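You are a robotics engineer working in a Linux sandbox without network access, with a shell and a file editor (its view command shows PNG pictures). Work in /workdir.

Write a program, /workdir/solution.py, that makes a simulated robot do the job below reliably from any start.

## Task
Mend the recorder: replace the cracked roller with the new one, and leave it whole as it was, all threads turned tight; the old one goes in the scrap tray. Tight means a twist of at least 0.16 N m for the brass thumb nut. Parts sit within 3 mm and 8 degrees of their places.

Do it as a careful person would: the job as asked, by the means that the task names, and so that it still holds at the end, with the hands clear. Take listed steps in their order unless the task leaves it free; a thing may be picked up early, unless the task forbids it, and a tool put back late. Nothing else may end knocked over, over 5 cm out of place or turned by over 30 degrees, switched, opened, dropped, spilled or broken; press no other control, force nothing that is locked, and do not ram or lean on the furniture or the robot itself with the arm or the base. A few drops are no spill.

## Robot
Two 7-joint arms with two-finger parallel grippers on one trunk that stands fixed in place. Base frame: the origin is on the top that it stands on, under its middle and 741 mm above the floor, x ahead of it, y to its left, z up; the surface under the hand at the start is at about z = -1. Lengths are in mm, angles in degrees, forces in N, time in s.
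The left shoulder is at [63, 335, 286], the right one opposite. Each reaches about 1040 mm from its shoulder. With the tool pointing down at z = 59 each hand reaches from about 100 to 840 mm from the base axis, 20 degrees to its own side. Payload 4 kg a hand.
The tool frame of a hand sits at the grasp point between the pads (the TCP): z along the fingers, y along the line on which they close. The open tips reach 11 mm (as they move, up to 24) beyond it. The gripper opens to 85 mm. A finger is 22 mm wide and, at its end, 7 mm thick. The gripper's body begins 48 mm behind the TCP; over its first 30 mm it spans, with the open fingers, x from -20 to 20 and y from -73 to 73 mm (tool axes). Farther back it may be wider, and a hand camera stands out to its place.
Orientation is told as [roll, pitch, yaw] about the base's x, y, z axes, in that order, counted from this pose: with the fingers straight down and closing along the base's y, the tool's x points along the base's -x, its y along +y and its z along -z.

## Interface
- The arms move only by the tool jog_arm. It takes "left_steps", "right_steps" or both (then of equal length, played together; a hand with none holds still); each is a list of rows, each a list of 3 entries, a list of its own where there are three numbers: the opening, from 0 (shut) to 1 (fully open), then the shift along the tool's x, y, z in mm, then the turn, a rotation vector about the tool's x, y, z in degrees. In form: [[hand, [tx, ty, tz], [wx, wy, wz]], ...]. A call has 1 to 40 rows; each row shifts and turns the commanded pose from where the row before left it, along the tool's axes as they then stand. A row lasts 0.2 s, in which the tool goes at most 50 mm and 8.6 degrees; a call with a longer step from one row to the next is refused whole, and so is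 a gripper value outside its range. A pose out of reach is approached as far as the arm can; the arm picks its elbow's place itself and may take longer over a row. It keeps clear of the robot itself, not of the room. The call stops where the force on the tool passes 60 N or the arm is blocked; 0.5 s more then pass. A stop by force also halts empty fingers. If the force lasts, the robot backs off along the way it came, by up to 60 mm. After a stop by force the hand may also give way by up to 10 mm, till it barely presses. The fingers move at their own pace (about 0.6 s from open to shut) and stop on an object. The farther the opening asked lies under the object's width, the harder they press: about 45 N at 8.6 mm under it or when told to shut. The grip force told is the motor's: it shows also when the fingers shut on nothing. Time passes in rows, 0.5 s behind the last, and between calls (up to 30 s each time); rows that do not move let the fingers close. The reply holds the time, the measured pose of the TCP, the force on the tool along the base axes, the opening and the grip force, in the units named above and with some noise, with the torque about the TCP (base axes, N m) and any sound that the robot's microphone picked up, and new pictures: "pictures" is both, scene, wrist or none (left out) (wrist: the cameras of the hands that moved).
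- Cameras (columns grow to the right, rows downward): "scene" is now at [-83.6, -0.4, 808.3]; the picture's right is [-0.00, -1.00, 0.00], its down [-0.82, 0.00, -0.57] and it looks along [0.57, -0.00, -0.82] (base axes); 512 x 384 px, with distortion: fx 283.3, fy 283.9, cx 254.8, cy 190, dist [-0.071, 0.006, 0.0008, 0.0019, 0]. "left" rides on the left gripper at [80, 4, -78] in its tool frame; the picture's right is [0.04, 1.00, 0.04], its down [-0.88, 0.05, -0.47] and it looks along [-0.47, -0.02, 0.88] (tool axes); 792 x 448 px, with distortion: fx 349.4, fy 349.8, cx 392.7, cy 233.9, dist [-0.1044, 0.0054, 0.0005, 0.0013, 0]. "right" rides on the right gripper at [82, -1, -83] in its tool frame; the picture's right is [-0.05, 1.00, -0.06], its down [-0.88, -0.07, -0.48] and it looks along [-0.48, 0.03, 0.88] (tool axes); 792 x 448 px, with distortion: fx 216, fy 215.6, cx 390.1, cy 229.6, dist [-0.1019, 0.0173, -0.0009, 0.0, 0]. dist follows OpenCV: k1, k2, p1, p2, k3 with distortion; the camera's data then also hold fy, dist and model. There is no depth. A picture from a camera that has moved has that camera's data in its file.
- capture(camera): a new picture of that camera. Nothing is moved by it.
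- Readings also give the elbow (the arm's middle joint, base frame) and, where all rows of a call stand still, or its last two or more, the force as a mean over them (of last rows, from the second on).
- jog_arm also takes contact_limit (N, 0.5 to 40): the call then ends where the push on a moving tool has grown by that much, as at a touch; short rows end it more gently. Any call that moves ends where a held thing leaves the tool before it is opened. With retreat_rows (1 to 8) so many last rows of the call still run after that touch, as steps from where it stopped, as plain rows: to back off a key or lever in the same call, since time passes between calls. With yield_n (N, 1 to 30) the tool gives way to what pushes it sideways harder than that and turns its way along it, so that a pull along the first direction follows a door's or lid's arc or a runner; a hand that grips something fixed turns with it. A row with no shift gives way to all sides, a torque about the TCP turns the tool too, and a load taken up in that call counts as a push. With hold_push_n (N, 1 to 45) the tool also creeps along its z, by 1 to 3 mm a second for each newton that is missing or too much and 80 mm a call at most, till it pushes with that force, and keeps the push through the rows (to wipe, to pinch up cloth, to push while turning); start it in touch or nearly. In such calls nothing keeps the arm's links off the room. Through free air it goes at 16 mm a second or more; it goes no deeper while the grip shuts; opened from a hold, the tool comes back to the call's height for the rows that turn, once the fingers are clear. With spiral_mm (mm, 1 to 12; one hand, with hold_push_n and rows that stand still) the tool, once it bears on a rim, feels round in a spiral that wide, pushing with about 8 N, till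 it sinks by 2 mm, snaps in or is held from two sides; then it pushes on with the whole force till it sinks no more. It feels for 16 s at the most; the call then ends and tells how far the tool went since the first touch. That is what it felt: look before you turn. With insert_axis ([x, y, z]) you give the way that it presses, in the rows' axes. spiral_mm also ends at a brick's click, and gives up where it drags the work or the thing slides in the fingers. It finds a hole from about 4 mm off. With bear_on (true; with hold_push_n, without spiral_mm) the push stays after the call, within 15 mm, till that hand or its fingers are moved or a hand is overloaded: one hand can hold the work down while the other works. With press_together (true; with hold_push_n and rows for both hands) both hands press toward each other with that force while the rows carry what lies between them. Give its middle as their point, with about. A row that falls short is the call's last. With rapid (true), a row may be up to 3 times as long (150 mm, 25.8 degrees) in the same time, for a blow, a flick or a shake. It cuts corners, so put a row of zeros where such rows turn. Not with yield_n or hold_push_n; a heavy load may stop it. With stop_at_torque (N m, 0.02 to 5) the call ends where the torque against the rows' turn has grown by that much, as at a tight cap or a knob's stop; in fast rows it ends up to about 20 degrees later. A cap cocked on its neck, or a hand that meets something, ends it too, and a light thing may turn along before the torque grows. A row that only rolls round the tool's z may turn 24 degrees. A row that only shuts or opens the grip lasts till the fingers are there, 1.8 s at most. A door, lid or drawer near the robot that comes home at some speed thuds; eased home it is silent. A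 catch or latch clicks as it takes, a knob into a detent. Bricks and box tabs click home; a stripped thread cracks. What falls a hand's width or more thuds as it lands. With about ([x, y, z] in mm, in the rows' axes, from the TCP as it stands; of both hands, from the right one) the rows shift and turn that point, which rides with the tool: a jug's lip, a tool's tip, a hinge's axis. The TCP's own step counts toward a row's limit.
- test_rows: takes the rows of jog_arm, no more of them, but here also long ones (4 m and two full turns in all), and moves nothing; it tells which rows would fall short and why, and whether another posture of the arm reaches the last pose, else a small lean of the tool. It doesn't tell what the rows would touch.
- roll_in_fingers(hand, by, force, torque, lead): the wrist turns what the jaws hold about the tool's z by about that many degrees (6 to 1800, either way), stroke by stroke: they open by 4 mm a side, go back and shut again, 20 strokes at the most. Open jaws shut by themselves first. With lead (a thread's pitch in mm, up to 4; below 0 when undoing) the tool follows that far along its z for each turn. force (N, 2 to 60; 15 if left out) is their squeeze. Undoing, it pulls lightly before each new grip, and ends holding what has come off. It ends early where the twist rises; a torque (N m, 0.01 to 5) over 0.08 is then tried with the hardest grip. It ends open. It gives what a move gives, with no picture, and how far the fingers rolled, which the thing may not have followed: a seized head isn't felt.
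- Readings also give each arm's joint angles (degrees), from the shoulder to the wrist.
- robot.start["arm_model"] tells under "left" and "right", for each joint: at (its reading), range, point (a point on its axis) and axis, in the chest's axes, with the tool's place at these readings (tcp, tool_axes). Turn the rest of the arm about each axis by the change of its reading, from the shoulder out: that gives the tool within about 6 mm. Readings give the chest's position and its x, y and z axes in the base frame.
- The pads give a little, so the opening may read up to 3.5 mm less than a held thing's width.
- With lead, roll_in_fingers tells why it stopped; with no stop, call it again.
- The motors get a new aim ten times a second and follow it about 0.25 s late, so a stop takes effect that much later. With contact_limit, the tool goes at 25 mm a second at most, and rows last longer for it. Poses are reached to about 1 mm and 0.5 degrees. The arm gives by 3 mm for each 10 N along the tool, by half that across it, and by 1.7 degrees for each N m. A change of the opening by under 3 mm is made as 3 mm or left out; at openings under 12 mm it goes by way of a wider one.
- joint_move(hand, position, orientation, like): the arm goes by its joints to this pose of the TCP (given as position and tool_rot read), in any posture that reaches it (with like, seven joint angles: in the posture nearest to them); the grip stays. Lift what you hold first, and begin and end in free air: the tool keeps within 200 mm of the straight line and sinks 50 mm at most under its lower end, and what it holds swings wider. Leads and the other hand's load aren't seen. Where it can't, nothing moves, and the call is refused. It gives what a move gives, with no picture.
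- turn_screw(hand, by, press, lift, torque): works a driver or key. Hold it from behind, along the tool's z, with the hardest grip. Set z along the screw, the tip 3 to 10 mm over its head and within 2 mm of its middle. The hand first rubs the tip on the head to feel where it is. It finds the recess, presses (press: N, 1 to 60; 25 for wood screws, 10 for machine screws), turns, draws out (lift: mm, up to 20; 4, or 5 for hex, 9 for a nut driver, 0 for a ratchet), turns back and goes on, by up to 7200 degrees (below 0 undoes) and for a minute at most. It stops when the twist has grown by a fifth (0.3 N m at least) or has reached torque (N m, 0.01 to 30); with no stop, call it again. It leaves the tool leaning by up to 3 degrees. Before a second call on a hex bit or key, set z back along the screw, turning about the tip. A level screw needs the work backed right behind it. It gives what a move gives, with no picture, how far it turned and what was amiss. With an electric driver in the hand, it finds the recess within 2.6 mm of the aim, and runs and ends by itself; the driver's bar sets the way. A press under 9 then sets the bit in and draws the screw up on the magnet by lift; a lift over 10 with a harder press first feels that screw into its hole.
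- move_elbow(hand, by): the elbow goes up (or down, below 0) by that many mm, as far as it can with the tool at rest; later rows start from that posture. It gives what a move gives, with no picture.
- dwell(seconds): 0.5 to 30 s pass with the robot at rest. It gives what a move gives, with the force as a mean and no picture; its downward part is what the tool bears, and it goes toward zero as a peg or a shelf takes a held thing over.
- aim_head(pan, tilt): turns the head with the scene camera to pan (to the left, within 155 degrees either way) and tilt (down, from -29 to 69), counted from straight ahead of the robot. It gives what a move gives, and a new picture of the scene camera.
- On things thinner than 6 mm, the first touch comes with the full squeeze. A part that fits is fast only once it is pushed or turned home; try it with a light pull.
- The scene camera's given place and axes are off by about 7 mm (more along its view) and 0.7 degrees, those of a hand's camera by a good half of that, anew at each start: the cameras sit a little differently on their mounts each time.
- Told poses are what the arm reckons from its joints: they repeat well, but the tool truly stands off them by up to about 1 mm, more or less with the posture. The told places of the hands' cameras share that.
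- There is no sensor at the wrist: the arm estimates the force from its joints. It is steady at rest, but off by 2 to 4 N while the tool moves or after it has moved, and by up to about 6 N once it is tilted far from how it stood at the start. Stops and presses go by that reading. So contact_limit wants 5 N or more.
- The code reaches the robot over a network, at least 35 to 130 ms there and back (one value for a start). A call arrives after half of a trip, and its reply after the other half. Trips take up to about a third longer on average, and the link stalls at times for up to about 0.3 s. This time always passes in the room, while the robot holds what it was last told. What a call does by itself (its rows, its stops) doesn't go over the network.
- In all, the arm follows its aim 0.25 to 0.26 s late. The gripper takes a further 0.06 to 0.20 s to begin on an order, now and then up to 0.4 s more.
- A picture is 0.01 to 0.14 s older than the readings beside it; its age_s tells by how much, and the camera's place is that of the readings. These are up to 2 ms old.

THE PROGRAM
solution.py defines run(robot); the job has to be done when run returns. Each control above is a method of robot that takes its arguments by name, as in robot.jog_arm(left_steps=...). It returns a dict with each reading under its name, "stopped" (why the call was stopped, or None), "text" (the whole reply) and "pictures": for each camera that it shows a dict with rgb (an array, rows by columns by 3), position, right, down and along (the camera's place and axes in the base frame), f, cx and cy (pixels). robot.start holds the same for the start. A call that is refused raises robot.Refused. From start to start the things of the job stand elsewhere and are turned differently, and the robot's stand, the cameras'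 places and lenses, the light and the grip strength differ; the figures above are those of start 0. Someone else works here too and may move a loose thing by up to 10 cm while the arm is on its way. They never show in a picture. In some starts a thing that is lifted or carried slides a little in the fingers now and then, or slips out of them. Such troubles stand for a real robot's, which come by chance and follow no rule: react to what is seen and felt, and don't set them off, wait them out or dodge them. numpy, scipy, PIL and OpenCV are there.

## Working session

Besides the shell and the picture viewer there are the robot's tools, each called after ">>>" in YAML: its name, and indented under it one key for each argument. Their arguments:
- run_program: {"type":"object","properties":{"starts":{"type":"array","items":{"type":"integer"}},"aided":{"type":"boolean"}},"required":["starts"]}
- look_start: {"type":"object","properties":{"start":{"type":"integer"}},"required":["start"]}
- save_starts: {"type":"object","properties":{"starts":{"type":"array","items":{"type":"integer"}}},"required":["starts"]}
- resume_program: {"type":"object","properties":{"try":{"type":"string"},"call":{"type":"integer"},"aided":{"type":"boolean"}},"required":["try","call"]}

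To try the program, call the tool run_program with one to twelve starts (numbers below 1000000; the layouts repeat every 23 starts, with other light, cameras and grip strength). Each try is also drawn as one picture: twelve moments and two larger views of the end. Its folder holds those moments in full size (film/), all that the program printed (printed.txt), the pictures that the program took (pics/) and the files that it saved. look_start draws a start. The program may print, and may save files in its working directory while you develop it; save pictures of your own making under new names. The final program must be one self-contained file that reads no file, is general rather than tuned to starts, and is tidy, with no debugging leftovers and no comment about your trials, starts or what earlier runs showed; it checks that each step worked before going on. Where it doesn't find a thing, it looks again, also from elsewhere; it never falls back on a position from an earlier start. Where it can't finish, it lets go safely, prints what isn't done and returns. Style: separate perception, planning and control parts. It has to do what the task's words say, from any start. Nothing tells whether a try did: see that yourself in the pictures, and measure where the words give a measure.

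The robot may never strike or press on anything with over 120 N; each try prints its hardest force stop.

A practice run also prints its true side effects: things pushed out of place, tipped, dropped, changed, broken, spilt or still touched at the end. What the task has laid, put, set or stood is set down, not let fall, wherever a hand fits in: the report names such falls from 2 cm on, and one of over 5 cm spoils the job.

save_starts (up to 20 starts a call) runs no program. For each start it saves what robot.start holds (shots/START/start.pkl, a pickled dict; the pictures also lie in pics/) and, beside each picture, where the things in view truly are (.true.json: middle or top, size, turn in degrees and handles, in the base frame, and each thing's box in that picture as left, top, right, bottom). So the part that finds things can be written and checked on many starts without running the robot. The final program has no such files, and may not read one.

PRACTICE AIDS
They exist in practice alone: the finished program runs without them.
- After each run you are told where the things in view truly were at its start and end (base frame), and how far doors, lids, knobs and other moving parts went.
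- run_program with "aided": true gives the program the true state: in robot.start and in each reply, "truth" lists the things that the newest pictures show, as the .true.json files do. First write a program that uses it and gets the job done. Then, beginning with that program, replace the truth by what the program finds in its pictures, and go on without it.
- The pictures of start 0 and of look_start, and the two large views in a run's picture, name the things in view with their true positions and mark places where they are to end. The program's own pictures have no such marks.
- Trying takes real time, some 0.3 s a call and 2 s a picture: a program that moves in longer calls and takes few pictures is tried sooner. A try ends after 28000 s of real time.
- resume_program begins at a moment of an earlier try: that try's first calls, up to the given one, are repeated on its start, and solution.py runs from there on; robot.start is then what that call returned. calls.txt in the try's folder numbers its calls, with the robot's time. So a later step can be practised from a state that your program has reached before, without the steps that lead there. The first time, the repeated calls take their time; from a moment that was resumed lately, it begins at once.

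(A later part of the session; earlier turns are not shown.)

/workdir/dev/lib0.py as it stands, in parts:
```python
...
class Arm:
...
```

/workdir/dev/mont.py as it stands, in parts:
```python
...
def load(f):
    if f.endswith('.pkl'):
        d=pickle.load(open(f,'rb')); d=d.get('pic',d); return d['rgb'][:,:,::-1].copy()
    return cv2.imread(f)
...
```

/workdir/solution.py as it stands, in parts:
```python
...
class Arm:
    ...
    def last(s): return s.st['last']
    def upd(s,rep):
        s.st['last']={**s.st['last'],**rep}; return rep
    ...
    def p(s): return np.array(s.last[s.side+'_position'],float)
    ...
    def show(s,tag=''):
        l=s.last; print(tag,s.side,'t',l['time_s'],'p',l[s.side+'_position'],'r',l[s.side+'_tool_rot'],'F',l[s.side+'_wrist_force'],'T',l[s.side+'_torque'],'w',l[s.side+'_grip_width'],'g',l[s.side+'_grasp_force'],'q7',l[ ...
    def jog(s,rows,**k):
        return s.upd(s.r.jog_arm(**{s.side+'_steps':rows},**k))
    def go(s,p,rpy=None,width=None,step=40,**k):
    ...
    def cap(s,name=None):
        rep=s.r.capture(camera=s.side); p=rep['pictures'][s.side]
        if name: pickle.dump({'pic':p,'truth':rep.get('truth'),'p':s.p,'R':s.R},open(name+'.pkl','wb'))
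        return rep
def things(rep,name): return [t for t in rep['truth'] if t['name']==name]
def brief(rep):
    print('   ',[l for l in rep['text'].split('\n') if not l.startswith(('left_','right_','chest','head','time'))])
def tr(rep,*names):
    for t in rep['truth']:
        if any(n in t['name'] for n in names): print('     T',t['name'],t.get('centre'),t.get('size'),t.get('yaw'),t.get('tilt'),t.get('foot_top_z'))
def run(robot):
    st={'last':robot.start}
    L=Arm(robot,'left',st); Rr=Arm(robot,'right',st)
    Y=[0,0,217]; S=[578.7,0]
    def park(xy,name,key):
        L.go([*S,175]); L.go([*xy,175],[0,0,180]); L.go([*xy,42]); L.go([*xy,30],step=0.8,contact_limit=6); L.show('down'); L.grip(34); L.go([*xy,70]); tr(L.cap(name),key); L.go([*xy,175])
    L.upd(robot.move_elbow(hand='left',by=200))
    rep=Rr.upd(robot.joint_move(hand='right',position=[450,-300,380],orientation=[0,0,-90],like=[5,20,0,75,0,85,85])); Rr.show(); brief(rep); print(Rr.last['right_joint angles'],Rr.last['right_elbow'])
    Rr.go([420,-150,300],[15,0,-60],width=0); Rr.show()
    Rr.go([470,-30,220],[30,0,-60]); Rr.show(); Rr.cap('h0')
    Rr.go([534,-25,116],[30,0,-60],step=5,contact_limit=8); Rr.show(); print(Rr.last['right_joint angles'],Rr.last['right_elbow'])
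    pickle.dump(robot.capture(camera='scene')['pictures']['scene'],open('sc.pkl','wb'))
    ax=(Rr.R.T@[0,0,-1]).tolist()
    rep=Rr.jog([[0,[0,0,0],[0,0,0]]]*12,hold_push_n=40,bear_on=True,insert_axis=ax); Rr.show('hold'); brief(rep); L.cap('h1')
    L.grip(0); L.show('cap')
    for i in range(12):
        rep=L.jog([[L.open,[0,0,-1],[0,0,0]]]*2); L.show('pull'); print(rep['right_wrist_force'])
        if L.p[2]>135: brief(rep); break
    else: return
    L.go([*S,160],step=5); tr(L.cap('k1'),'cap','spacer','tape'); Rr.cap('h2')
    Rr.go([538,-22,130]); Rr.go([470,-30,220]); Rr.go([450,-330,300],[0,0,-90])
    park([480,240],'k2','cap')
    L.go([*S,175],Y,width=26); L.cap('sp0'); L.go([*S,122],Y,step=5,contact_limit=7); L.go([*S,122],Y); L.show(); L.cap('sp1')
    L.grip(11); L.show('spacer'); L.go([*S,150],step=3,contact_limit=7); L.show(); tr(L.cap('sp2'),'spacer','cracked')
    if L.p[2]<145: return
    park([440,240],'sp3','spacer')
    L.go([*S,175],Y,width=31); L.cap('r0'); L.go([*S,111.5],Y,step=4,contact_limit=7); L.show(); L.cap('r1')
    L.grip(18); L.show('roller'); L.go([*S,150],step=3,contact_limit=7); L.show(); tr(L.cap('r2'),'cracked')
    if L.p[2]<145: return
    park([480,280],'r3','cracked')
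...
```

>>> resume_program:
  try: "runs/011_start0"
  call: 153
  aided: true

```text
start 0: the program ran to its end; ended at 474 s after 22 calls; force stops 0; side effects: reel deck is still touched; reel cap is still touched; picture: runs/016_start0/film.png
truly, at the start (base frame, mm): new roller middle [497.0, -197.0, 16.0], turned -45.0 degrees; head cover middle [579.0, -16.0, 100.0], turned 97.0 degrees; brass thumb nut middle [586.0, -68.0, 126.0], turned 97.0 degrees; brass thumb nut middle [573.0, 36.0, 126.0], turned 97.0 degrees; reel scrap top [483.0, -296.0, 14.0], turned 156.0 degrees; recorder leaflet middle [209.0, -10.0, 124.0], turned 92.0 degrees; reel tape recorder middle [522.0, -23.0, 70.0], turned 97.0 degrees; scrap tray middle [483.0, -296.0, 21.0], turned 156.0 degrees; tour t-shirt middle [275.0, -465.0, 34.0], its own corners (two of the hem, then the upper outer ends) [[255.0, -403.0, 0.0], [298.0, -457.0, 0.0], [255.0, -569.0, 0.0], [234.0, -485.0, 0.0]], the middle of its top edge [251.0, -478.0, 75.0], 17% lying open; recorder project board middle [535.0, 1.0, 11.0], turned 85.0 degrees
truly, at the end (base frame, mm): new roller middle [500.0, -194.0, 16.0], turned -45.0 degrees; roller spacer middle [582.0, 4.0, 100.0], turned 97.0 degrees; head cover middle [594.0, 243.0, 30.0], turned 97.0 degrees; roller cap middle [582.0, 4.0, 109.0], turned 98.0 degrees; brass thumb nut middle [444.0, 203.0, 16.0], turned -30.0 degrees; brass thumb nut middle [483.0, 202.0, 16.0], turned 0.0 degrees; cracked roller middle [582.0, 4.0, 91.0], turned 97.0 degrees; reel scrap top [486.0, -292.0, 14.0], turned 156.0 degrees; reel tape recorder middle [524.0, -20.0, 70.0], turned 97.0 degrees; recorder project board middle [537.0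, 4.0, 11.0], turned 85.0 degrees; scrap tray middle [486.0, -292.0, 21.0], turned 156.0 degrees; recorder leaflet middle [209.0, -10.0, 124.0], turned 92.0 degrees
ght t 453.2 p [470.6, -30.7, 221.3] r [30.0, 0.0, -60.3] F [0.3, -1.4, 0.1] T [-0.01, -0.23, 0.05] w 0.0 g 34.5 q7 63.6 
 right t 457.6 p [511.2, -27.1, 153.0] r [30.2, 0.1, -60.1] F [0.2, -1.0, 0.7] T [-0.01, -0.04, -0.05] w 0.0 g 34.8 q7 61.6 stopped in row 18 (right hand): the force on the tool changed by as mu
[32.4, 26.6, -3.7, 113.8, 24.5, 10.4, 61.6] [222.1, -234.1, 661.8]
hold right t 460.7 p [514.2, -25.2, 102.5] r [31.8, 0.1, -60.2] F [-7.8, -6.8, 32.8] T [-0.21, -0.05, 0.06] w 0.0 g 35.1 q7 58.5 
    ["right joints allow a turn about the tool's z of: [350.0, -180.0]"]
cap left t 462.3 p [580.5, 2.0, 128.7] r [0.0, -0.7, -142.6] F [0.8, -0.9, -0.5] T [-0.17, 0.13, 0.05] w 18.5 g 45.2 q7 -61.7 
pull left t 463.3 p [580.6, 2.0, 128.7] r [-0.1, -0.7, -142.6] F [1.5, -1.2, -4.7] T [-0.17, 0.11, 0.06] w 18.5 g 45.0 q7 -61.8 
[-8.9, -7.4, 39.3]
pull left t 464.3 p [580.6, 2.1, 128.7] r [-0.1, -0.8, -142.6] F [2.3, -1.3, -9.8] T [-0.21, 0.12, 0.05] w 18.5 g 44.5 q7 -61.7 
[-9.0, -7.2, 39.4]
pull left t 465.3 p [580.6, 2.1, 128.7] r [-0.1, -0.8, -142.6] F [2.7, -1.6, -11.3] T [-0.22, 0.09, 0.04] w 18.5 g 44.8 q7 -61.7 
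[-8.9, -7.0, 39.4]
pull left t 466.3 p [580.6, 2.2, 128.8] r [-0.2, -0.8, -142.6] F [3.8, -2.1, -14.1] T [-0.23, 0.1, 0.03] w 18.5 g 44.6 q7 -61.7 
[-8.8, -7.2, 39.3]
pull left t 467.3 p [580.7, 2.2, 128.8] r [-0.2, -0.8, -142.7] F [4.8, -2.9, -16.8] T [-0.28, 0.06, 0.0] w 18.5 g 44.8 q7 -61.7 
[-8.7, -7.0, 39.4]
pull left t 468.3 p [580.7, 2.2, 128.9] r [-0.2, -0.9, -142.7] F [6.0, -3.5, -20.1] T [-0.3, 0.07, 0.01] w 18.5 g 45.0 q7 -61.7 
[-8.7, -7.0, 39.3]
pull left t 469.3 p [580.7, 2.3, 128.9] r [-0.3, -0.9, -142.7] F [6.8, -4.1, -20.9] T [-0.32, 0.03, 0.01] w 18.5 g 44.5 q7 -61.7 
[-8.6, -6.9, 39.4]
pull left t 470.3 p [580.7, 2.3, 128.9] r [-0.3, -0.9, -142.7] F [7.7, -4.8, -21.2] T [-0.33, 0.01, 0.01] w 18.5 g 45.0 q7 -61.7 
[-8.6, -6.9, 39.4]
pull left t 471.3 p [580.7, 2.4, 128.9] r [-0.4, -0.9, -142.7] F [8.6, -5.4, -21.4] T [-0.35, -0.02, 0.01] w 18.5 g 44.8 q7 -61.7 
[-8.8, -6.8, 39.3]
pull left t 472.3 p [580.7, 2.6, 128.9] r [-0.5, -0.9, -142.7] F [9.5, -5.8, -21.6] T [-0.36, -0.05, 0.01] w 18.5 g 44.8 q7 -61.7 
[-8.7, -6.6, 39.2]
pull left t 473.3 p [580.9, 3.2, 128.9] r [-0.6, -0.9, -142.7] F [10.1, -6.2, -22.0] T [-0.37, -0.09, 0.01] w 18.5 g 44.4 q7 -61.7 
[-8.6, -5.9, 39.1]
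pull left t 474.3 p [580.9, 3.2, 128.9] r [-0.8, -0.9, -142.6] F [10.8, -5.8, -22.3] T [-0.38, -0.1, 0.0] w 18.5 g 44.9 q7 -61.8 
[-8.7, -5.7, 39.0]
```

View /workdir/runs/016_start0/film.png

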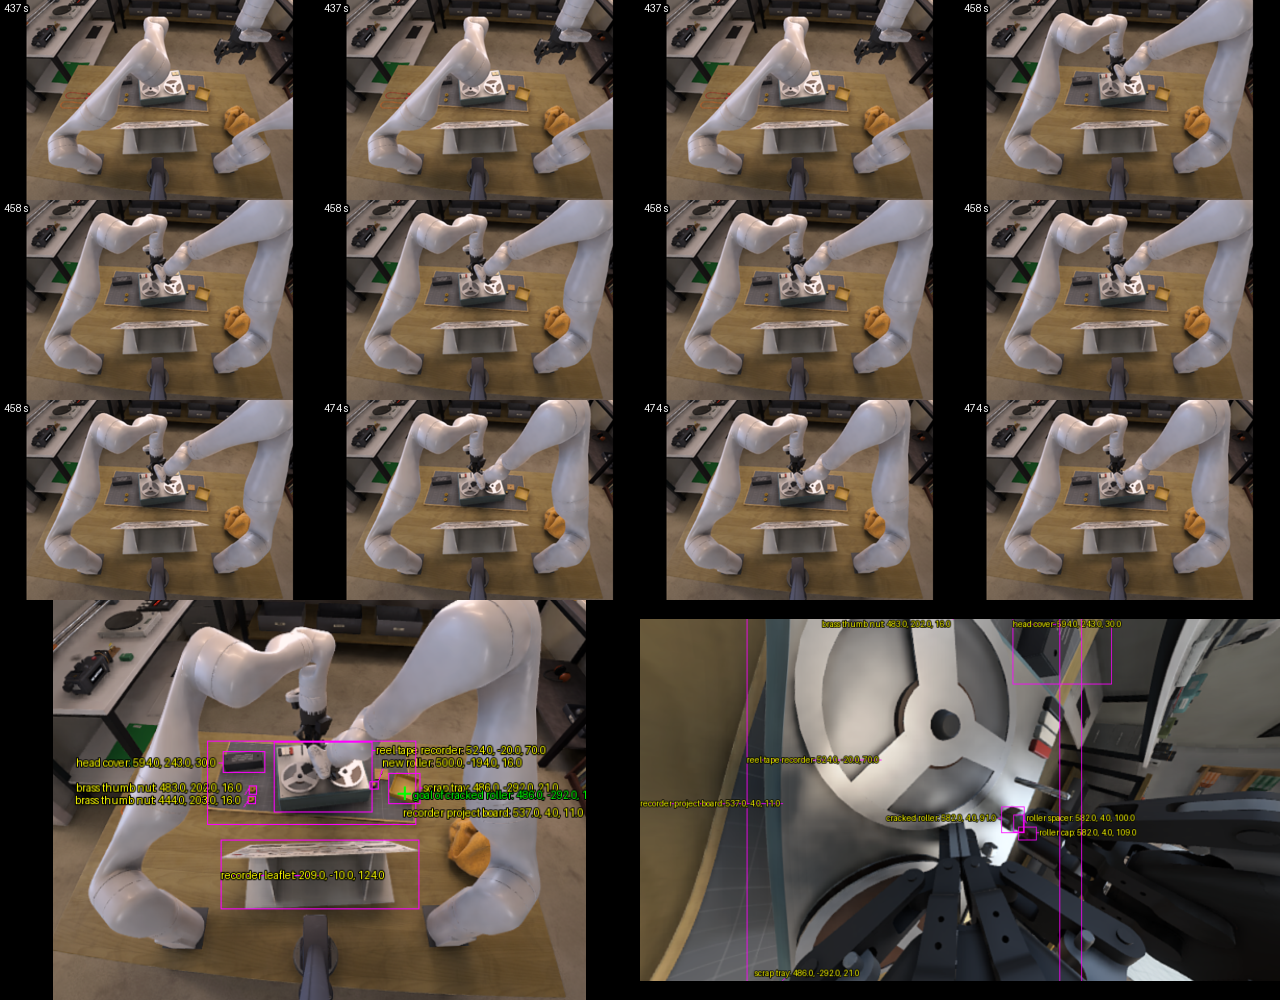

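```bash
cd /workdir; head -5 runs/016_start0/printed.txt; sed -n 153,163p runs/016_start0/calls.txt
```

```text
 right t 450.0 p [450.3, -300.2, 379.9] r [0.3, -0.1, -89.9] F [-1.1, -1.2, 0.9] T [0.07, -0.16, 0.02] w 85.1 g 0.0 q7 85.6 
    []
[3.6, 10.4, -0.8, 81.5, 0.3, 87.8, 85.6] [136.1, -331.0, 700.1]
 right t 451.8 p [419.2, -148.9, 299.8] r [14.7, 0.1, -59.9] F [-0.3, 0.1, 0.0] T [-0.12, -0.07, 0.02] w 0.0 g 35.2 q7 93.8 
 right t 453.2 p [470.6, -30.7, 221.3] r [30.0, 0.0, -60.3] F [0.3, -1.4, 0.1] T [-0.01, -0.23, 0.05] w 0.0 g 34.5 q7 63.6 
153 441.8 s jog_arm
154 444.4 s move_elbow
155 450.0 s joint_move
156 451.8 s jog_arm
157 453.2 s jog_arm
158 453.3 s capture
159 457.6 s jog_arm
160 457.7 s capture
161 460.7 s jog_arm
162 460.8 s capture
163 462.3 s jog_arm
```

```bash
cd /workdir; python3 - <<'E'
s=open('solution.py').read()
a=s.index("    L.upd(robot.move_elbow");b=s.index("    L.go([*S,160],step=5)")
s=s[:a]+'''    L.open=0; Rr.open=0
    print(L.last['chest position'],L.last['chest axes'])
    for d in (8,10,12,14,16,18):
        z=L.p[2]
        rep=L.jog([[0,[0,0,-1],[0,0,0]]]*d); L.show(f'pull {d}'); print(rep['right_wrist_force']); brief(rep)
        if L.p[2]>z+4: break
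        for i in range(3):
            f=L.last['left_wrist_force'][2]
            if f<-2: L.jog([[0,[0,0,-f*0.3],[0,0,0]]]); L.show('relax')
    else: return
    S=list(L.p[:2])
    L.go([*S,160],step=5); rep=L.cap('k1'); tr(rep,'cap','spacer','tape','cracked')
    Rr.go(Rr.p+[-5,-3,30]); Rr.go([440,-60,220]); Rr.go([450,-330,300],[0,0,-90])
    rep=L.cap('k1'); tr(rep,'cap','spacer','tape','cracked','board'); print(L.last['chest position'],L.last['chest axes'])
    S=things(rep,'cracked roller')[0]['centre'][:2]
'''+s[s.index("    park([480,240]"):]
open('solution.py','w').write(s)
E
```

```text
(no output)
```

>>> resume_program:
  try: "runs/016_start0"
  call: 163
  aided: true

```text
start 0: the program ran to its end; ended at 496 s after 24 calls; force stops 0; side effects: reel deck is still touched; reel cap is still touched; picture: runs/017_start0/film.png
truly, at the start (base frame, mm): new roller middle [497.0, -197.0, 16.0], turned -45.0 degrees; head cover middle [579.0, -16.0, 100.0], turned 97.0 degrees; brass thumb nut middle [586.0, -68.0, 126.0], turned 97.0 degrees; brass thumb nut middle [573.0, 36.0, 126.0], turned 97.0 degrees; reel scrap top [483.0, -296.0, 14.0], turned 156.0 degrees; recorder leaflet middle [209.0, -10.0, 124.0], turned 92.0 degrees; reel tape recorder middle [522.0, -23.0, 70.0], turned 97.0 degrees; scrap tray middle [483.0, -296.0, 21.0], turned 156.0 degrees; tour t-shirt middle [275.0, -465.0, 34.0], its own corners (two of the hem, then the upper outer ends) [[255.0, -403.0, 0.0], [298.0, -457.0, 0.0], [255.0, -569.0, 0.0], [234.0, -485.0, 0.0]], the middle of its top edge [251.0, -478.0, 75.0], 17% lying open; recorder project board middle [535.0, 1.0, 11.0], turned 85.0 degrees
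truly, at the end (base frame, mm): new roller middle [500.0, -194.0, 16.0], turned -45.0 degrees; roller spacer middle [582.0, 4.0, 100.0], turned 97.0 degrees; head cover middle [594.0, 243.0, 30.0], turned 97.0 degrees; roller cap middle [582.0, 4.0, 109.0], turned 99.0 degrees; brass thumb nut middle [444.0, 202.0, 16.0], turned -30.0 degrees; brass thumb nut middle [484.0, 201.0, 16.0], turned 0.0 degrees; cracked roller middle [582.0, 4.0, 91.0], turned 97.0 degrees; reel scrap top [486.0, -293.0, 14.0], turned 156.0 degrees; reel tape recorder middle [525.0, -20.0, 70.0], turned 97.0 degrees; recorder project board middle [538.0, 3.0, 11.0], turned 85.0 degrees; scrap tray middle [486.0, -293.0, 21.0], turned 156.0 degrees; recorder leaflet middle [209.0, -10.0, 124.0], turned 92.0 degrees
.19, 0.02] w 18.5 g 45.2 q7 -61.7 
pull 12 left t 474.9 p [581.0, 2.6, 128.9] r [-0.2, -0.8, -142.7] F [6.1, -3.6, -18.5] T [-0.27, 0.04, 0.01] w 18.5 g 44.8 q7 -61.7 
[-8.4, -6.8, 39.2]
    ["left joints allow a turn about the tool's z of: [270.0, -130.0]"]
relax left t 475.7 p [581.0, 2.6, 128.9] r [-0.2, -0.8, -142.7] F [3.5, -2.0, -12.0] T [-0.22, 0.09, 0.01] w 18.5 g 45.1 q7 -61.7 
relax left t 476.5 p [581.0, 2.6, 128.9] r [0.0, -0.7, -142.6] F [3.4, -1.4, -6.8] T [-0.18, 0.12, 0.01] w 18.5 g 44.7 q7 -61.7 
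relax left t 477.3 p [581.0, 2.6, 128.9] r [0.0, -0.7, -142.6] F [2.6, -0.6, -3.8] T [-0.18, 0.12, 0.01] w 18.5 g 45.2 q7 -61.7 
pull 14 left t 480.7 p [581.2, 2.7, 128.9] r [-0.3, -0.9, -142.7] F [7.6, -4.6, -18.8] T [-0.31, -0.01, 0.01] w 18.5 g 44.8 q7 -61.7 
[-8.3, -6.4, 39.0]
    ["left joints allow a turn about the tool's z of: [270.0, -130.0]"]
relax left t 481.5 p [581.1, 2.8, 128.9] r [-0.1, -0.7, -142.6] F [7.0, -3.6, -16.9] T [-0.2, -0.05, -0.02] w 18.5 g 44.8 q7 -61.7 
relax left t 482.3 p [581.1, 2.8, 128.9] r [0.0, -0.7, -142.6] F [4.6, -2.1, -9.6] T [-0.15, 0.01, -0.02] w 18.5 g 44.9 q7 -61.7 
relax left t 483.1 p [581.1, 2.8, 128.9] r [-0.1, -0.7, -142.6] F [2.6, 0.3, -5.0] T [-0.12, 0.07, -0.02] w 18.5 g 45.2 q7 -61.8 
pull 16 left t 486.9 p [581.3, 2.9, 128.9] r [-0.4, -0.9, -142.7] F [8.5, -5.1, -18.6] T [-0.21, -0.08, -0.04] w 18.5 g 44.9 q7 -61.8 
[-8.0, -6.1, 38.8]
    ["left joints allow a turn about the tool's z of: [270.0, -130.0]"]
relax left t 487.7 p [581.2, 3.0, 128.9] r [-0.2, -0.7, -142.6] F [7.6, -2.6, -18.5] T [-0.15, 0.0, 0.01] w 18.5 g 44.6 q7 -61.8 
relax left t 488.5 p [581.2, 3.0, 128.9] r [-0.1, -0.7, -142.6] F [5.3, -1.1, -12.1] T [-0.08, 0.07, 0.01] w 18.5 g 45.0 q7 -61.8 
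relax left t 489.3 p [581.2, 3.0, 128.9] r [-0.1, -0.7, -142.6] F [3.3, 0.1, -6.2] T [-0.06, 0.12, 0.02] w 18.5 g 44.4 q7 -61.8 
pull 18 left t 493.5 p [581.4, 3.1, 128.9] r [-0.7, -0.9, -142.6] F [9.9, -5.1, -19.5] T [-0.18, -0.18, 0.01] w 18.5 g 44.6 q7 -61.9 
[-7.9, -5.8, 38.6]
    ["left joints allow a turn about the tool's z of: [270.0, -130.0]"]
relax left t 494.3 p [581.1, 3.2, 128.7] r [-0.4, -0.7, -142.6] F [8.7, -3.7, -18.6] T [-0.17, -0.08, 0.02] w 18.5 g 45.2 q7 -61.9 
relax left t 495.1 p [581.1, 3.3, 128.7] r [-0.2, -0.7, -142.6] F [6.5, -2.1, -16.6] T [-0.11, -0.01, 0.02] w 18.5 g 45.0 q7 -61.8 
relax left t 495.9 p [581.1, 3.3, 128.7] r [-0.1, -0.7, -142.6] F [4.0, -0.5, -9.3] T [-0.08, 0.05, 0.02] w 18.5 g 44.6 q7 -61.8
```

```bash
cd /workdir; head -16 runs/017_start0/printed.txt; cat dev/lib0.py > solution.py; cat >> solution.py <<'E'
def run(robot):
    st={'last':robot.start}
    L=Arm(robot,'left',st); Rr=Arm(robot,'right',st)
    L.open=0; Rr.open=0
    z=L.p[2]
    def relax():
        for i in range(12):
            f=L.last['left_wrist_force'][2]
            if f<-3: L.jog([[0,[0,0,-f*0.35],[0,0,0]]])
        L.show('relaxed')
    def rep_(tag,rep):
        L.show(tag); print(rep['right_wrist_force'],rep['left_joint angles'],rep['chest position']); brief(rep)
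        if L.p[2]>z+5: tr(L.cap('off'),'cap','tape'); raise SystemExit
    try:
        rep_('force pull',L.jog([[0,[0,0,0],[0,0,0]]]*15,hold_push_n=40,insert_axis=[0,0,-1])); relax()
        rep_('long',L.jog([[0,[0,0,-2],[0,0,0]]]*20)); relax()
        rep_('fast',L.jog([[0,[0,0,-15],[0,0,0]]]*2)); relax()
        rep_('twist',L.jog([[0,[0,0,-1],[0,0,0]]]*10+[[0,[0,0,0],[0,0,-5]]]*4+[[0,[0,0,0],[0,0,5]]]*4)); 
        rep_('rock',L.jog([[0,[0,0,0],[1,0,0]]]*3+[[0,[0,0,0],[-1,0,0]]]*6+[[0,[0,0,0],[1,0,0]]]*3,about=[0,0,20])); relax()
    except SystemExit: pass
E
```

```text
[-0.2, 0.1, 285.9] [[1.0, 0.0, 0.0007], [0.0, 1.0, 0.0], [-0.0007, 0.0, 1.0]]
pull 8 left t 464.5 p [580.7, 2.2, 128.7] r [-0.2, -0.8, -142.6] F [4.0, -2.7, -12.2] T [-0.23, 0.05, 0.04] w 18.5 g 45.1 q7 -61.8 
[-9.0, -7.3, 39.4]
    ["left joints allow a turn about the tool's z of: [270.0, -130.0]"]
relax left t 465.3 p [580.7, 2.2, 128.7] r [-0.1, -0.8, -142.6] F [2.6, -1.8, -7.8] T [-0.19, 0.11, 0.04] w 18.5 g 44.8 q7 -61.7 
relax left t 466.1 p [580.7, 2.3, 128.7] r [-0.1, -0.8, -142.6] F [1.4, -0.8, -6.0] T [-0.2, 0.13, 0.04] w 18.5 g 44.5 q7 -61.7 
relax left t 466.9 p [580.7, 2.3, 128.7] r [-0.1, -0.7, -142.6] F [-0.1, 0.2, -0.6] T [-0.16, 0.17, 0.04] w 18.5 g 44.6 q7 -61.7 
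pull 10 left t 469.5 p [580.8, 2.4, 128.9] r [-0.2, -0.8, -142.7] F [5.3, -3.1, -16.2] T [-0.24, 0.07, 0.01] w 18.5 g 44.9 q7 -61.7 
[-8.5, -6.9, 39.0]
    ["left joints allow a turn about the tool's z of: [270.0, -130.0]"]
relax left t 470.3 p [580.9, 2.4, 128.9] r [-0.1, -0.8, -142.7] F [2.7, -1.5, -9.2] T [-0.21, 0.13, 0.01] w 18.5 g 45.0 q7 -61.7 
relax left t 471.1 p [580.9, 2.4, 128.9] r [-0.1, -0.8, -142.7] F [1.0, -0.5, -5.5] T [-0.17, 0.16, 0.02] w 18.5 g 45.1 q7 -61.7 
relax left t 471.9 p [580.9, 2.5, 128.9] r [-0.1, -0.8, -142.7] F [-0.3, 0.4, -0.5] T [-0.14, 0.19, 0.02] w 18.5 g 45.2 q7 -61.7 
pull 12 left t 474.9 p [581.0, 2.6, 128.9] r [-0.2, -0.8, -142.7] F [6.1, -3.6, -18.5] T [-0.27, 0.04, 0.01] w 18.5 g 44.8 q7 -61.7 
[-8.4, -6.8, 39.2]
    ["left joints allow a turn about the tool's z of: [270.0, -130.0]"]
```

>>> resume_program:
  try: "runs/016_start0"
  call: 163
  aided: true

```text
start 0: the program ran to its end; ended at 486 s after 13 calls; force stops 0; side effects: reel deck is still touched; reel cap is still touched; picture: runs/018_start0/film.png
truly, at the start (base frame, mm): new roller middle [497.0, -197.0, 16.0], turned -45.0 degrees; head cover middle [579.0, -16.0, 100.0], turned 97.0 degrees; brass thumb nut middle [586.0, -68.0, 126.0], turned 97.0 degrees; brass thumb nut middle [573.0, 36.0, 126.0], turned 97.0 degrees; reel scrap top [483.0, -296.0, 14.0], turned 156.0 degrees; recorder leaflet middle [209.0, -10.0, 124.0], turned 92.0 degrees; reel tape recorder middle [522.0, -23.0, 70.0], turned 97.0 degrees; scrap tray middle [483.0, -296.0, 21.0], turned 156.0 degrees; tour t-shirt middle [275.0, -465.0, 34.0], its own corners (two of the hem, then the upper outer ends) [[255.0, -403.0, 0.0], [298.0, -457.0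, 0.0], [255.0, -569.0, 0.0], [234.0, -485.0, 0.0]], the middle of its top edge [251.0, -478.0, 75.0], 17% lying open; recorder project board middle [535.0, 1.0, 11.0], turned 85.0 degrees
truly, at the end (base frame, mm): new roller middle [500.0, -188.0, 16.0], turned -45.0 degrees; roller spacer middle [581.0, 10.0, 100.0], turned 98.0 degrees; head cover middle [591.0, 250.0, 30.0], turned 98.0 degrees; roller cap middle [581.0, 10.0, 109.0], turned 104.0 degrees; brass thumb nut middle [441.0, 208.0, 16.0], turned -29.0 degrees; brass thumb nut middle [481.0, 208.0, 16.0], turned 1.0 degrees; cracked roller middle [581.0, 10.0, 91.0], turned 98.0 degrees; reel scrap top [486.0, -287.0, 14.0], turned 157.0 degrees; reel tape recorder middle [524.0, -14.0, 70.0], turned 98.0 degrees; recorder project board middle [536.0, 10.0, 11.0], turned 85.0 degrees; scrap tray middle [486.0, -287.0, 21.0], turned 157.0 degrees; recorder leaflet middle [209.0, -10.0, 124.0], turned 92.0 degrees
.3, 8.3, 129.8] r [-4.0, -1.4, -142.6] F [4.4, -2.7, -1.6] T [-0.11, -0.01, 0.03] w 18.8 g 44.5 q7 -62.5 stopped in row 15 (left hand): the arm was blocked; the commanded pose
[-11.4, 0.4, 35.6] [37.7, 53.3, 14.6, 55.8, -11.6, 76.4, -62.5] [-0.2, 0.1, 285.9]
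    ["left joints allow a turn about the tool's z of: [270.0, -130.0]", 'stops so far: 1', 'stopped in row 15 (left hand): the arm was blocked; the commanded pose is now the measured one']
relaxed left t 466.4 p [580.3, 8.3, 129.8] r [-4.0, -1.4, -142.6] F [4.4, -2.7, -1.6] T [-0.11, -0.01, 0.03] w 18.8 g 44.5 q7 -62.5 stopped in row 15 (left hand): the arm was blocked; the commanded pose
long left t 471.5 p [580.8, 8.5, 130.0] r [-5.8, -2.2, -142.6] F [1.2, -1.1, -0.3] T [-0.01, 0.13, 0.0] w 19.3 g 45.2 q7 -62.7 stopped in row 20 (left hand): the arm was blocked; the commanded pose
[-10.9, 0.3, 38.5] [37.1, 55.1, 14.4, 52.0, -11.5, 80.3, -62.7] [-0.2, 0.1, 285.9]
    ["left joints allow a turn about the tool's z of: [260.0, -130.0]", 'stops so far: 2', 'stopped in row 20 (left hand): the arm was blocked; the commanded pose is now the measured one']
relaxed left t 471.5 p [580.8, 8.5, 130.0] r [-5.8, -2.2, -142.6] F [1.2, -1.1, -0.3] T [-0.01, 0.13, 0.0] w 19.3 g 45.2 q7 -62.7 stopped in row 20 (left hand): the arm was blocked; the commanded pose
fast left t 472.5 p [581.2, 8.1, 130.1] r [-7.0, -2.6, -142.6] F [8.6, -5.2, -19.7] T [-0.3, -0.2, -0.02] w 19.3 g 45.0 q7 -63.0 
[-11.1, 0.1, 38.8] [36.9, 56.3, 14.4, 49.5, -11.5, 82.7, -63.0] [-0.1, 0.1, 285.9]
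    ["left joints allow a turn about the tool's z of: [260.0, -120.0]", 'stops so far: 2']
relaxed left t 477.3 p [581.1, 8.6, 130.2] r [-5.8, -2.2, -142.6] F [-0.1, 0.1, -2.2] T [-0.03, 0.08, 0.05] w 18.8 g 44.3 q7 -62.8 
twist left t 481.7 p [581.5, 8.6, 130.4] r [-5.9, -2.0, -142.5] F [3.3, -0.9, -16.7] T [-0.11, -0.37, 0.08] w 18.8 g 44.8 q7 -63.1 
[-10.1, 1.0, 37.6] [37.1, 55.2, 14.2, 51.8, -11.1, 80.4, -63.1] [-0.1, 0.1, 285.9]
    ["left joints allow a turn about the tool's z of: [260.0, -130.0]", 'stops so far: 2']
rock left t 484.7 p [581.4, 8.4, 130.8] r [-5.8, -1.7, -142.7] F [2.8, 0.3, -18.3] T [-0.41, -0.28, 0.09] w 18.8 g 44.9 q7 -63.0 
[-10.5, 0.9, 38.4] [37.2, 55.0, 14.2, 52.1, -10.9, 80.1, -63.0] [-0.1, 0.1, 285.9]
    ["left joints allow a turn about the tool's z of: [260.0, -130.0]", 'stops so far: 2']
relaxed left t 486.4 p [581.6, 8.6, 130.9] r [-5.7, -1.9, -142.7] F [0.7, 2.0, -2.7] T [-0.21, -0.28, 0.03] w 18.8 g 45.2 q7 -62.9
```

```bash
cd /workdir; cat > dev/stat.py <<'E'
import pickle,numpy as np
from scipy.spatial.transform import Rotation as Rot
from scipy.optimize import least_squares
M=pickle.load(open('shots/0/start.pkl','rb'))['arm_model']
R0=np.diag([-1.,1.,-1.])
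def fk(side,q):
    m=M[side]; P=np.array(m['point'])+[0,0,285.9]; A=np.array(m['axis'],float); t=np.array(m['tcp'])+[0,0,285.9]; T=np.array(m['tool_axes']).T
    for i in range(7):
        R=Rot.from_rotvec(A[i]/np.linalg.norm(A[i])*np.radians(q[i]-m['at'][i])).as_matrix()
        P[i+1:]=(P[i+1:]-P[i])@R.T+P[i]; A[i+1:]=A[i+1:]@R.T; t=R@(t-P[i])+P[i]; T=R@T
    return P,A,t,T
def u(v): return v/np.linalg.norm(v)
def torques(side,q,F):
    P,A,t,T=fk(side,q)
    links=[(1,1.164,P[1]+99.6*u(P[3]-P[1])),(2,1.164,P[2]+118*u(P[3]-P[1])),(3,.93,P[3]+75.5*u(P[5]-P[3])),(4,.678,P[4]+64*u(P[5]-P[3])),(5,.678,P[5]+45.5*T[:,2]),(6,.5,P[5]+136*T[:,2]),(6,1.05,P[6]+55*T[:,2])]
    tau=np.zeros(7)
    for j in range(7):
        tau[j]=A[j]@np.cross(t+19*T[:,2]-P[j],F)+sum(A[j]@np.cross(c-P[j],[0,0,-9.81*m]) for k,m,c in links if k>=j)
    return tau/1000
def ik(side,p,R,q0,q3):
    def f(q):
        P,A,t,T=fk(side,q); return np.r_[t-p,5*Rot.from_matrix(T@R.T).as_rotvec(degrees=True),q[2]-q3]
    r=least_squares(f,q0); return r.x,r.cost
if __name__=='__main__':
    np.set_printoptions(precision=1,suppress=True,linewidth=150)
    A=[38.7,50.3,14.6,62.1,-12.4,69,-62];B=[57.4,61.5,65,63.3,-53.7,83.5,-40]
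    print(fk('left',A)[2],fk('left',B)[2])
    for q,F in((A,[0,0,0]),(A,[9.9,-5.1,-19.5]),(A,[10.8,-5.8,-22.3]),(A,[6.1,-3.6,-18.5]),(B,[6.1,-3.4,-24]),(B,[4.6,-1.5,-23.1]),([36.9,56.3,14.4,49.5,-11.5,82.7,-63],[8.6,-5.2,-19.7])): print(torques('left',q,np.array(F)))
    lim=np.array([39,39,39,39,9,9,9.])
    for tilt in (0,15,30,45):
      for ld in ((0,) if tilt==0 else (-90,-45,0,45,90)):
        best=[]
        a=np.radians(147+ld); lean=np.array([np.cos(a),np.sin(a),0])
        R=Rot.from_rotvec(np.cross([0,0,1],lean)*np.radians(tilt)).as_matrix()@Rot.from_euler('z',150,degrees=True).as_matrix()@R0
        p=np.array([579,0,109])-19*R[:,2]
        for sg in(1,-1):
            q=np.array(A)
            for q3 in np.arange(0,121,15)*sg:
                q,c=ik('left',p,R,q,q3)
                if c>1: break
                g=torques('left',q,np.zeros(3)); e=torques('left',q,np.array([0,0,-1.]))-g
                cap=(lim-g*np.sign(e))/np.maximum(abs(e),1e-6)
                best.append((q3,round(cap.min()),cap.argmin()+1,round(fk('left',q)[0][3][2])))
        print(tilt,ld,' '.join(f'{a}:{b}N/j{c}/z{d}' for a,b,c,d in sorted(best)[::2]))
E
mv dev/stat.py dev/statics.py; python3 dev/statics.py
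```

```text
[578.8   0.2 129.9] [577.9  -0.3 130.2]
[ 0.  24.5 -1.3  8.6  0.  -0.   0. ]
[-0.6 34.5 -1.3  9.3 -0.1 -3.7 -0. ]
[-0.6 36.  -1.5  9.6 -0.1 -4.  -0. ]
[-0.1 34.6 -1.8 10.8 -0.1 -2.3 -0. ]
[ -0.3  36.1 -11.    7.8  -0.9  -2.1  -0. ]
[ -0.7  36.  -10.6   8.5  -0.3  -1.6  -0. ]
[-0.1 36.  -1.5  9.5 -0.4 -4.5 -0. ]
0 0 -120:24N/j2/z294 -90:26N/j2/z394 -60:26N/j2/z483 -30:24N/j2/z537 0:23N/j2/z555 15:24N/j2/z552 45:26N/j2/z522 75:28N/j2/z452 105:27N/j2/z349
15 -90 -120:26N/j2/z287 -90:28N/j2/z384 -60:28N/j2/z473 -30:25N/j2/z527 0:23N/j2/z546 15:23N/j2/z543 45:24N/j2/z512 75:25N/j2/z442 105:24N/j2/z340
15 -45 -120:30N/j2/z272 -90:35N/j2/z401 -60:34N/j2/z512 -30:29N/j2/z572 0:26N/j2/z590 15:26N/j2/z588 45:28N/j2/z556 75:31N/j2/z476 105:30N/j2/z344
15 0 -120:30N/j2/z267 -90:35N/j2/z410 -60:34N/j2/z529 -30:30N/j2/z589 0:28N/j2/z607 15:28N/j2/z604 45:32N/j2/z574 75:37N/j2/z492 105:36N/j2/z349
15 45 -120:26N/j2/z271 -90:29N/j2/z401 -60:29N/j2/z513 -30:27N/j2/z573 0:27N/j2/z591 15:28N/j2/z588 45:32N/j2/z557 75:37N/j2/z476 105:36N/j2/z345
15 90 -120:22N/j2/z287 -90:24N/j2/z385 -60:24N/j2/z474 -30:23N/j2/z528 0:23N/j2/z547 15:24N/j2/z544 45:27N/j2/z514 75:30N/j2/z443 105:30N/j2/z340
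30 -90 -120:27N/j2/z268 -90:30N/j2/z359 -60:29N/j2/z445 -30:26N/j2/z500 0:23N/j2/z519 15:22N/j2/z517 45:22N/j2/z484 75:23N/j2/z414 105:22N/j2/z316
30 -45 -120:39N/j2/z233 -90:45N/j6/z385 -60:44N/j2/z517 -30:35N/j2/z583 0:29N/j2/z602 15:28N/j2/z599 45:30N/j2/z566 75:32N/j2/z475 105:31N/j2/z319
30 0 -120:36N/j2/z226 -90:43N/j2/z405 -60:41N/j2/z550 -30:34N/j2/z613 0:31N/j2/z629 15:32N/j2/z627 45:38N/j2/z598 75:46N/j2/z509 105:44N/j2/z331
30 45 -120:28N/j2/z233 -90:31N/j2/z386 -60:30N/j2/z519 -30:29N/j2/z584 0:29N/j2/z603 15:31N/j2/z600 45:40N/j2/z567 75:46N/j6/z477 105:45N/j6/z320
30 90 -120:21N/j2/z267 -90:22N/j2/z360 -60:22N/j2/z447 -30:22N/j2/z503 0:23N/j2/z522 15:24N/j2/z519 45:28N/j2/z487 75:32N/j2/z416 105:32N/j2/z316
45 -90 -120:28N/j2/z239 -90:29N/j5/z321 -60:29N/j2/z401 -30:26N/j2/z456 0:22N/j2/z476 15:21N/j2/z473 45:21N/j2/z440 75:21N/j2/z371 105:21N/j2/z281
45 -45 -120:29N/j6/z175 -90:29N/j6/z339 -60:47N/j6/z493 -30:40N/j2/z569 0:31N/j2/z591 15:30N/j2/z587 45:30N/j2/z549 75:32N/j2/z443 105:31N/j2/z265
45 0 -120:39N/j5/z158 -90:31N/j5/z357 -60:45N/j2/z534 -30:37N/j2/z607 0:29N/j6/z625 15:33N/j6/z623 45:41N/j2/z590 75:37N/j5/z485 105:31N/j5/z276
45 45 -120:28N/j2/z174 -90:30N/j2/z340 -60:30N/j2/z495 -30:29N/j2/z571 0:31N/j2/z592 15:35N/j2/z589 45:48N/j2/z551 75:31N/j6/z445 105:29N/j6/z266
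45 90 -120:20N/j2/z237 -90:20N/j2/z322 -60:21N/j2/z404 -30:21N/j2/z460 0:23N/j2/z480 15:24N/j2/z477 45:29N/j2/z444 75:30N/j5/z373 105:30N/j5/z280
```

```bash
cd /workdir; cat > dev/cam.py <<'E'
import numpy as np, cv2, pickle
def K(p): return np.array([[p['f'],0,p['cx']],[0,p['fy'],p['cy']],[0,0,1.]])
def RC(p): return np.array([p['right'],p['down'],p['along']])
def proj(p,X):
    c=(np.asarray(X,float)-p['position'])@RC(p).T
    x=c[...,0]/c[...,2];y=c[...,1]/c[...,2];r=x*x+y*y;k1,k2,p1,p2,k3=p['dist']
    s=1+k1*r+k2*r*r+k3*r**3
    return np.stack([p['f']*(x*s+2*p1*x*y+p2*(r+2*x*x))+p['cx'],p['fy']*(y*s+p1*(r+2*y*y)+2*p2*x*y)+p['cy']],-1)
def ortho(p,c,z,ang,hw,hh,res):
    a=np.radians(ang);U=np.array([np.cos(a),np.sin(a),0]);V=np.array([np.sin(a),-np.cos(a),0])
    uu,vv=np.meshgrid(np.arange(-hw,hw,res),np.arange(-hh,hh,res))
    X=np.array([c[0],c[1],z])+uu[...,None]*U+vv[...,None]*V
    m=proj(p,X).astype(np.float32)
    return cv2.remap(p['rgb'],m[...,0],m[...,1],cv2.INTER_CUBIC)
def grid(im,hw,hh,res,step=10):
    im=im[:,:,::-1].copy()
    for u in range(-int(hw//step)*step,int(hw),step):
        x=int((u+hw)/res); cv2.line(im,(x,0),(x,8),(0,255,0),1)
        if u%(2*step)==0: cv2.putText(im,str(u),(x-10,20),0,.4,(0,255,0),1)
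        for v in range(-int(hh//step)*step,int(hh),step):
            y=int((v+hh)/res); cv2.circle(im,(x,y),1,(0,255,0),-1)
            if u==0: cv2.putText(im,str(v),(2,y+4),0,.4,(0,255,0),1)
    return im
def L(f): 
    d=pickle.load(open(f,'rb')); return d.get('pic',d)
E
python3 - <<'E'
import sys; sys.path.insert(0,'dev')
from cam import *
ims=[grid(ortho(L(f'runs/010_start0/{n}.pkl'),[579,-16.5],80,97,150,60,.2),150,60,.2) for n in('s1','s2','s3')]
cv2.imwrite('tmp/a.png',np.vstack(ims))
E
```

```text
(no output)
```

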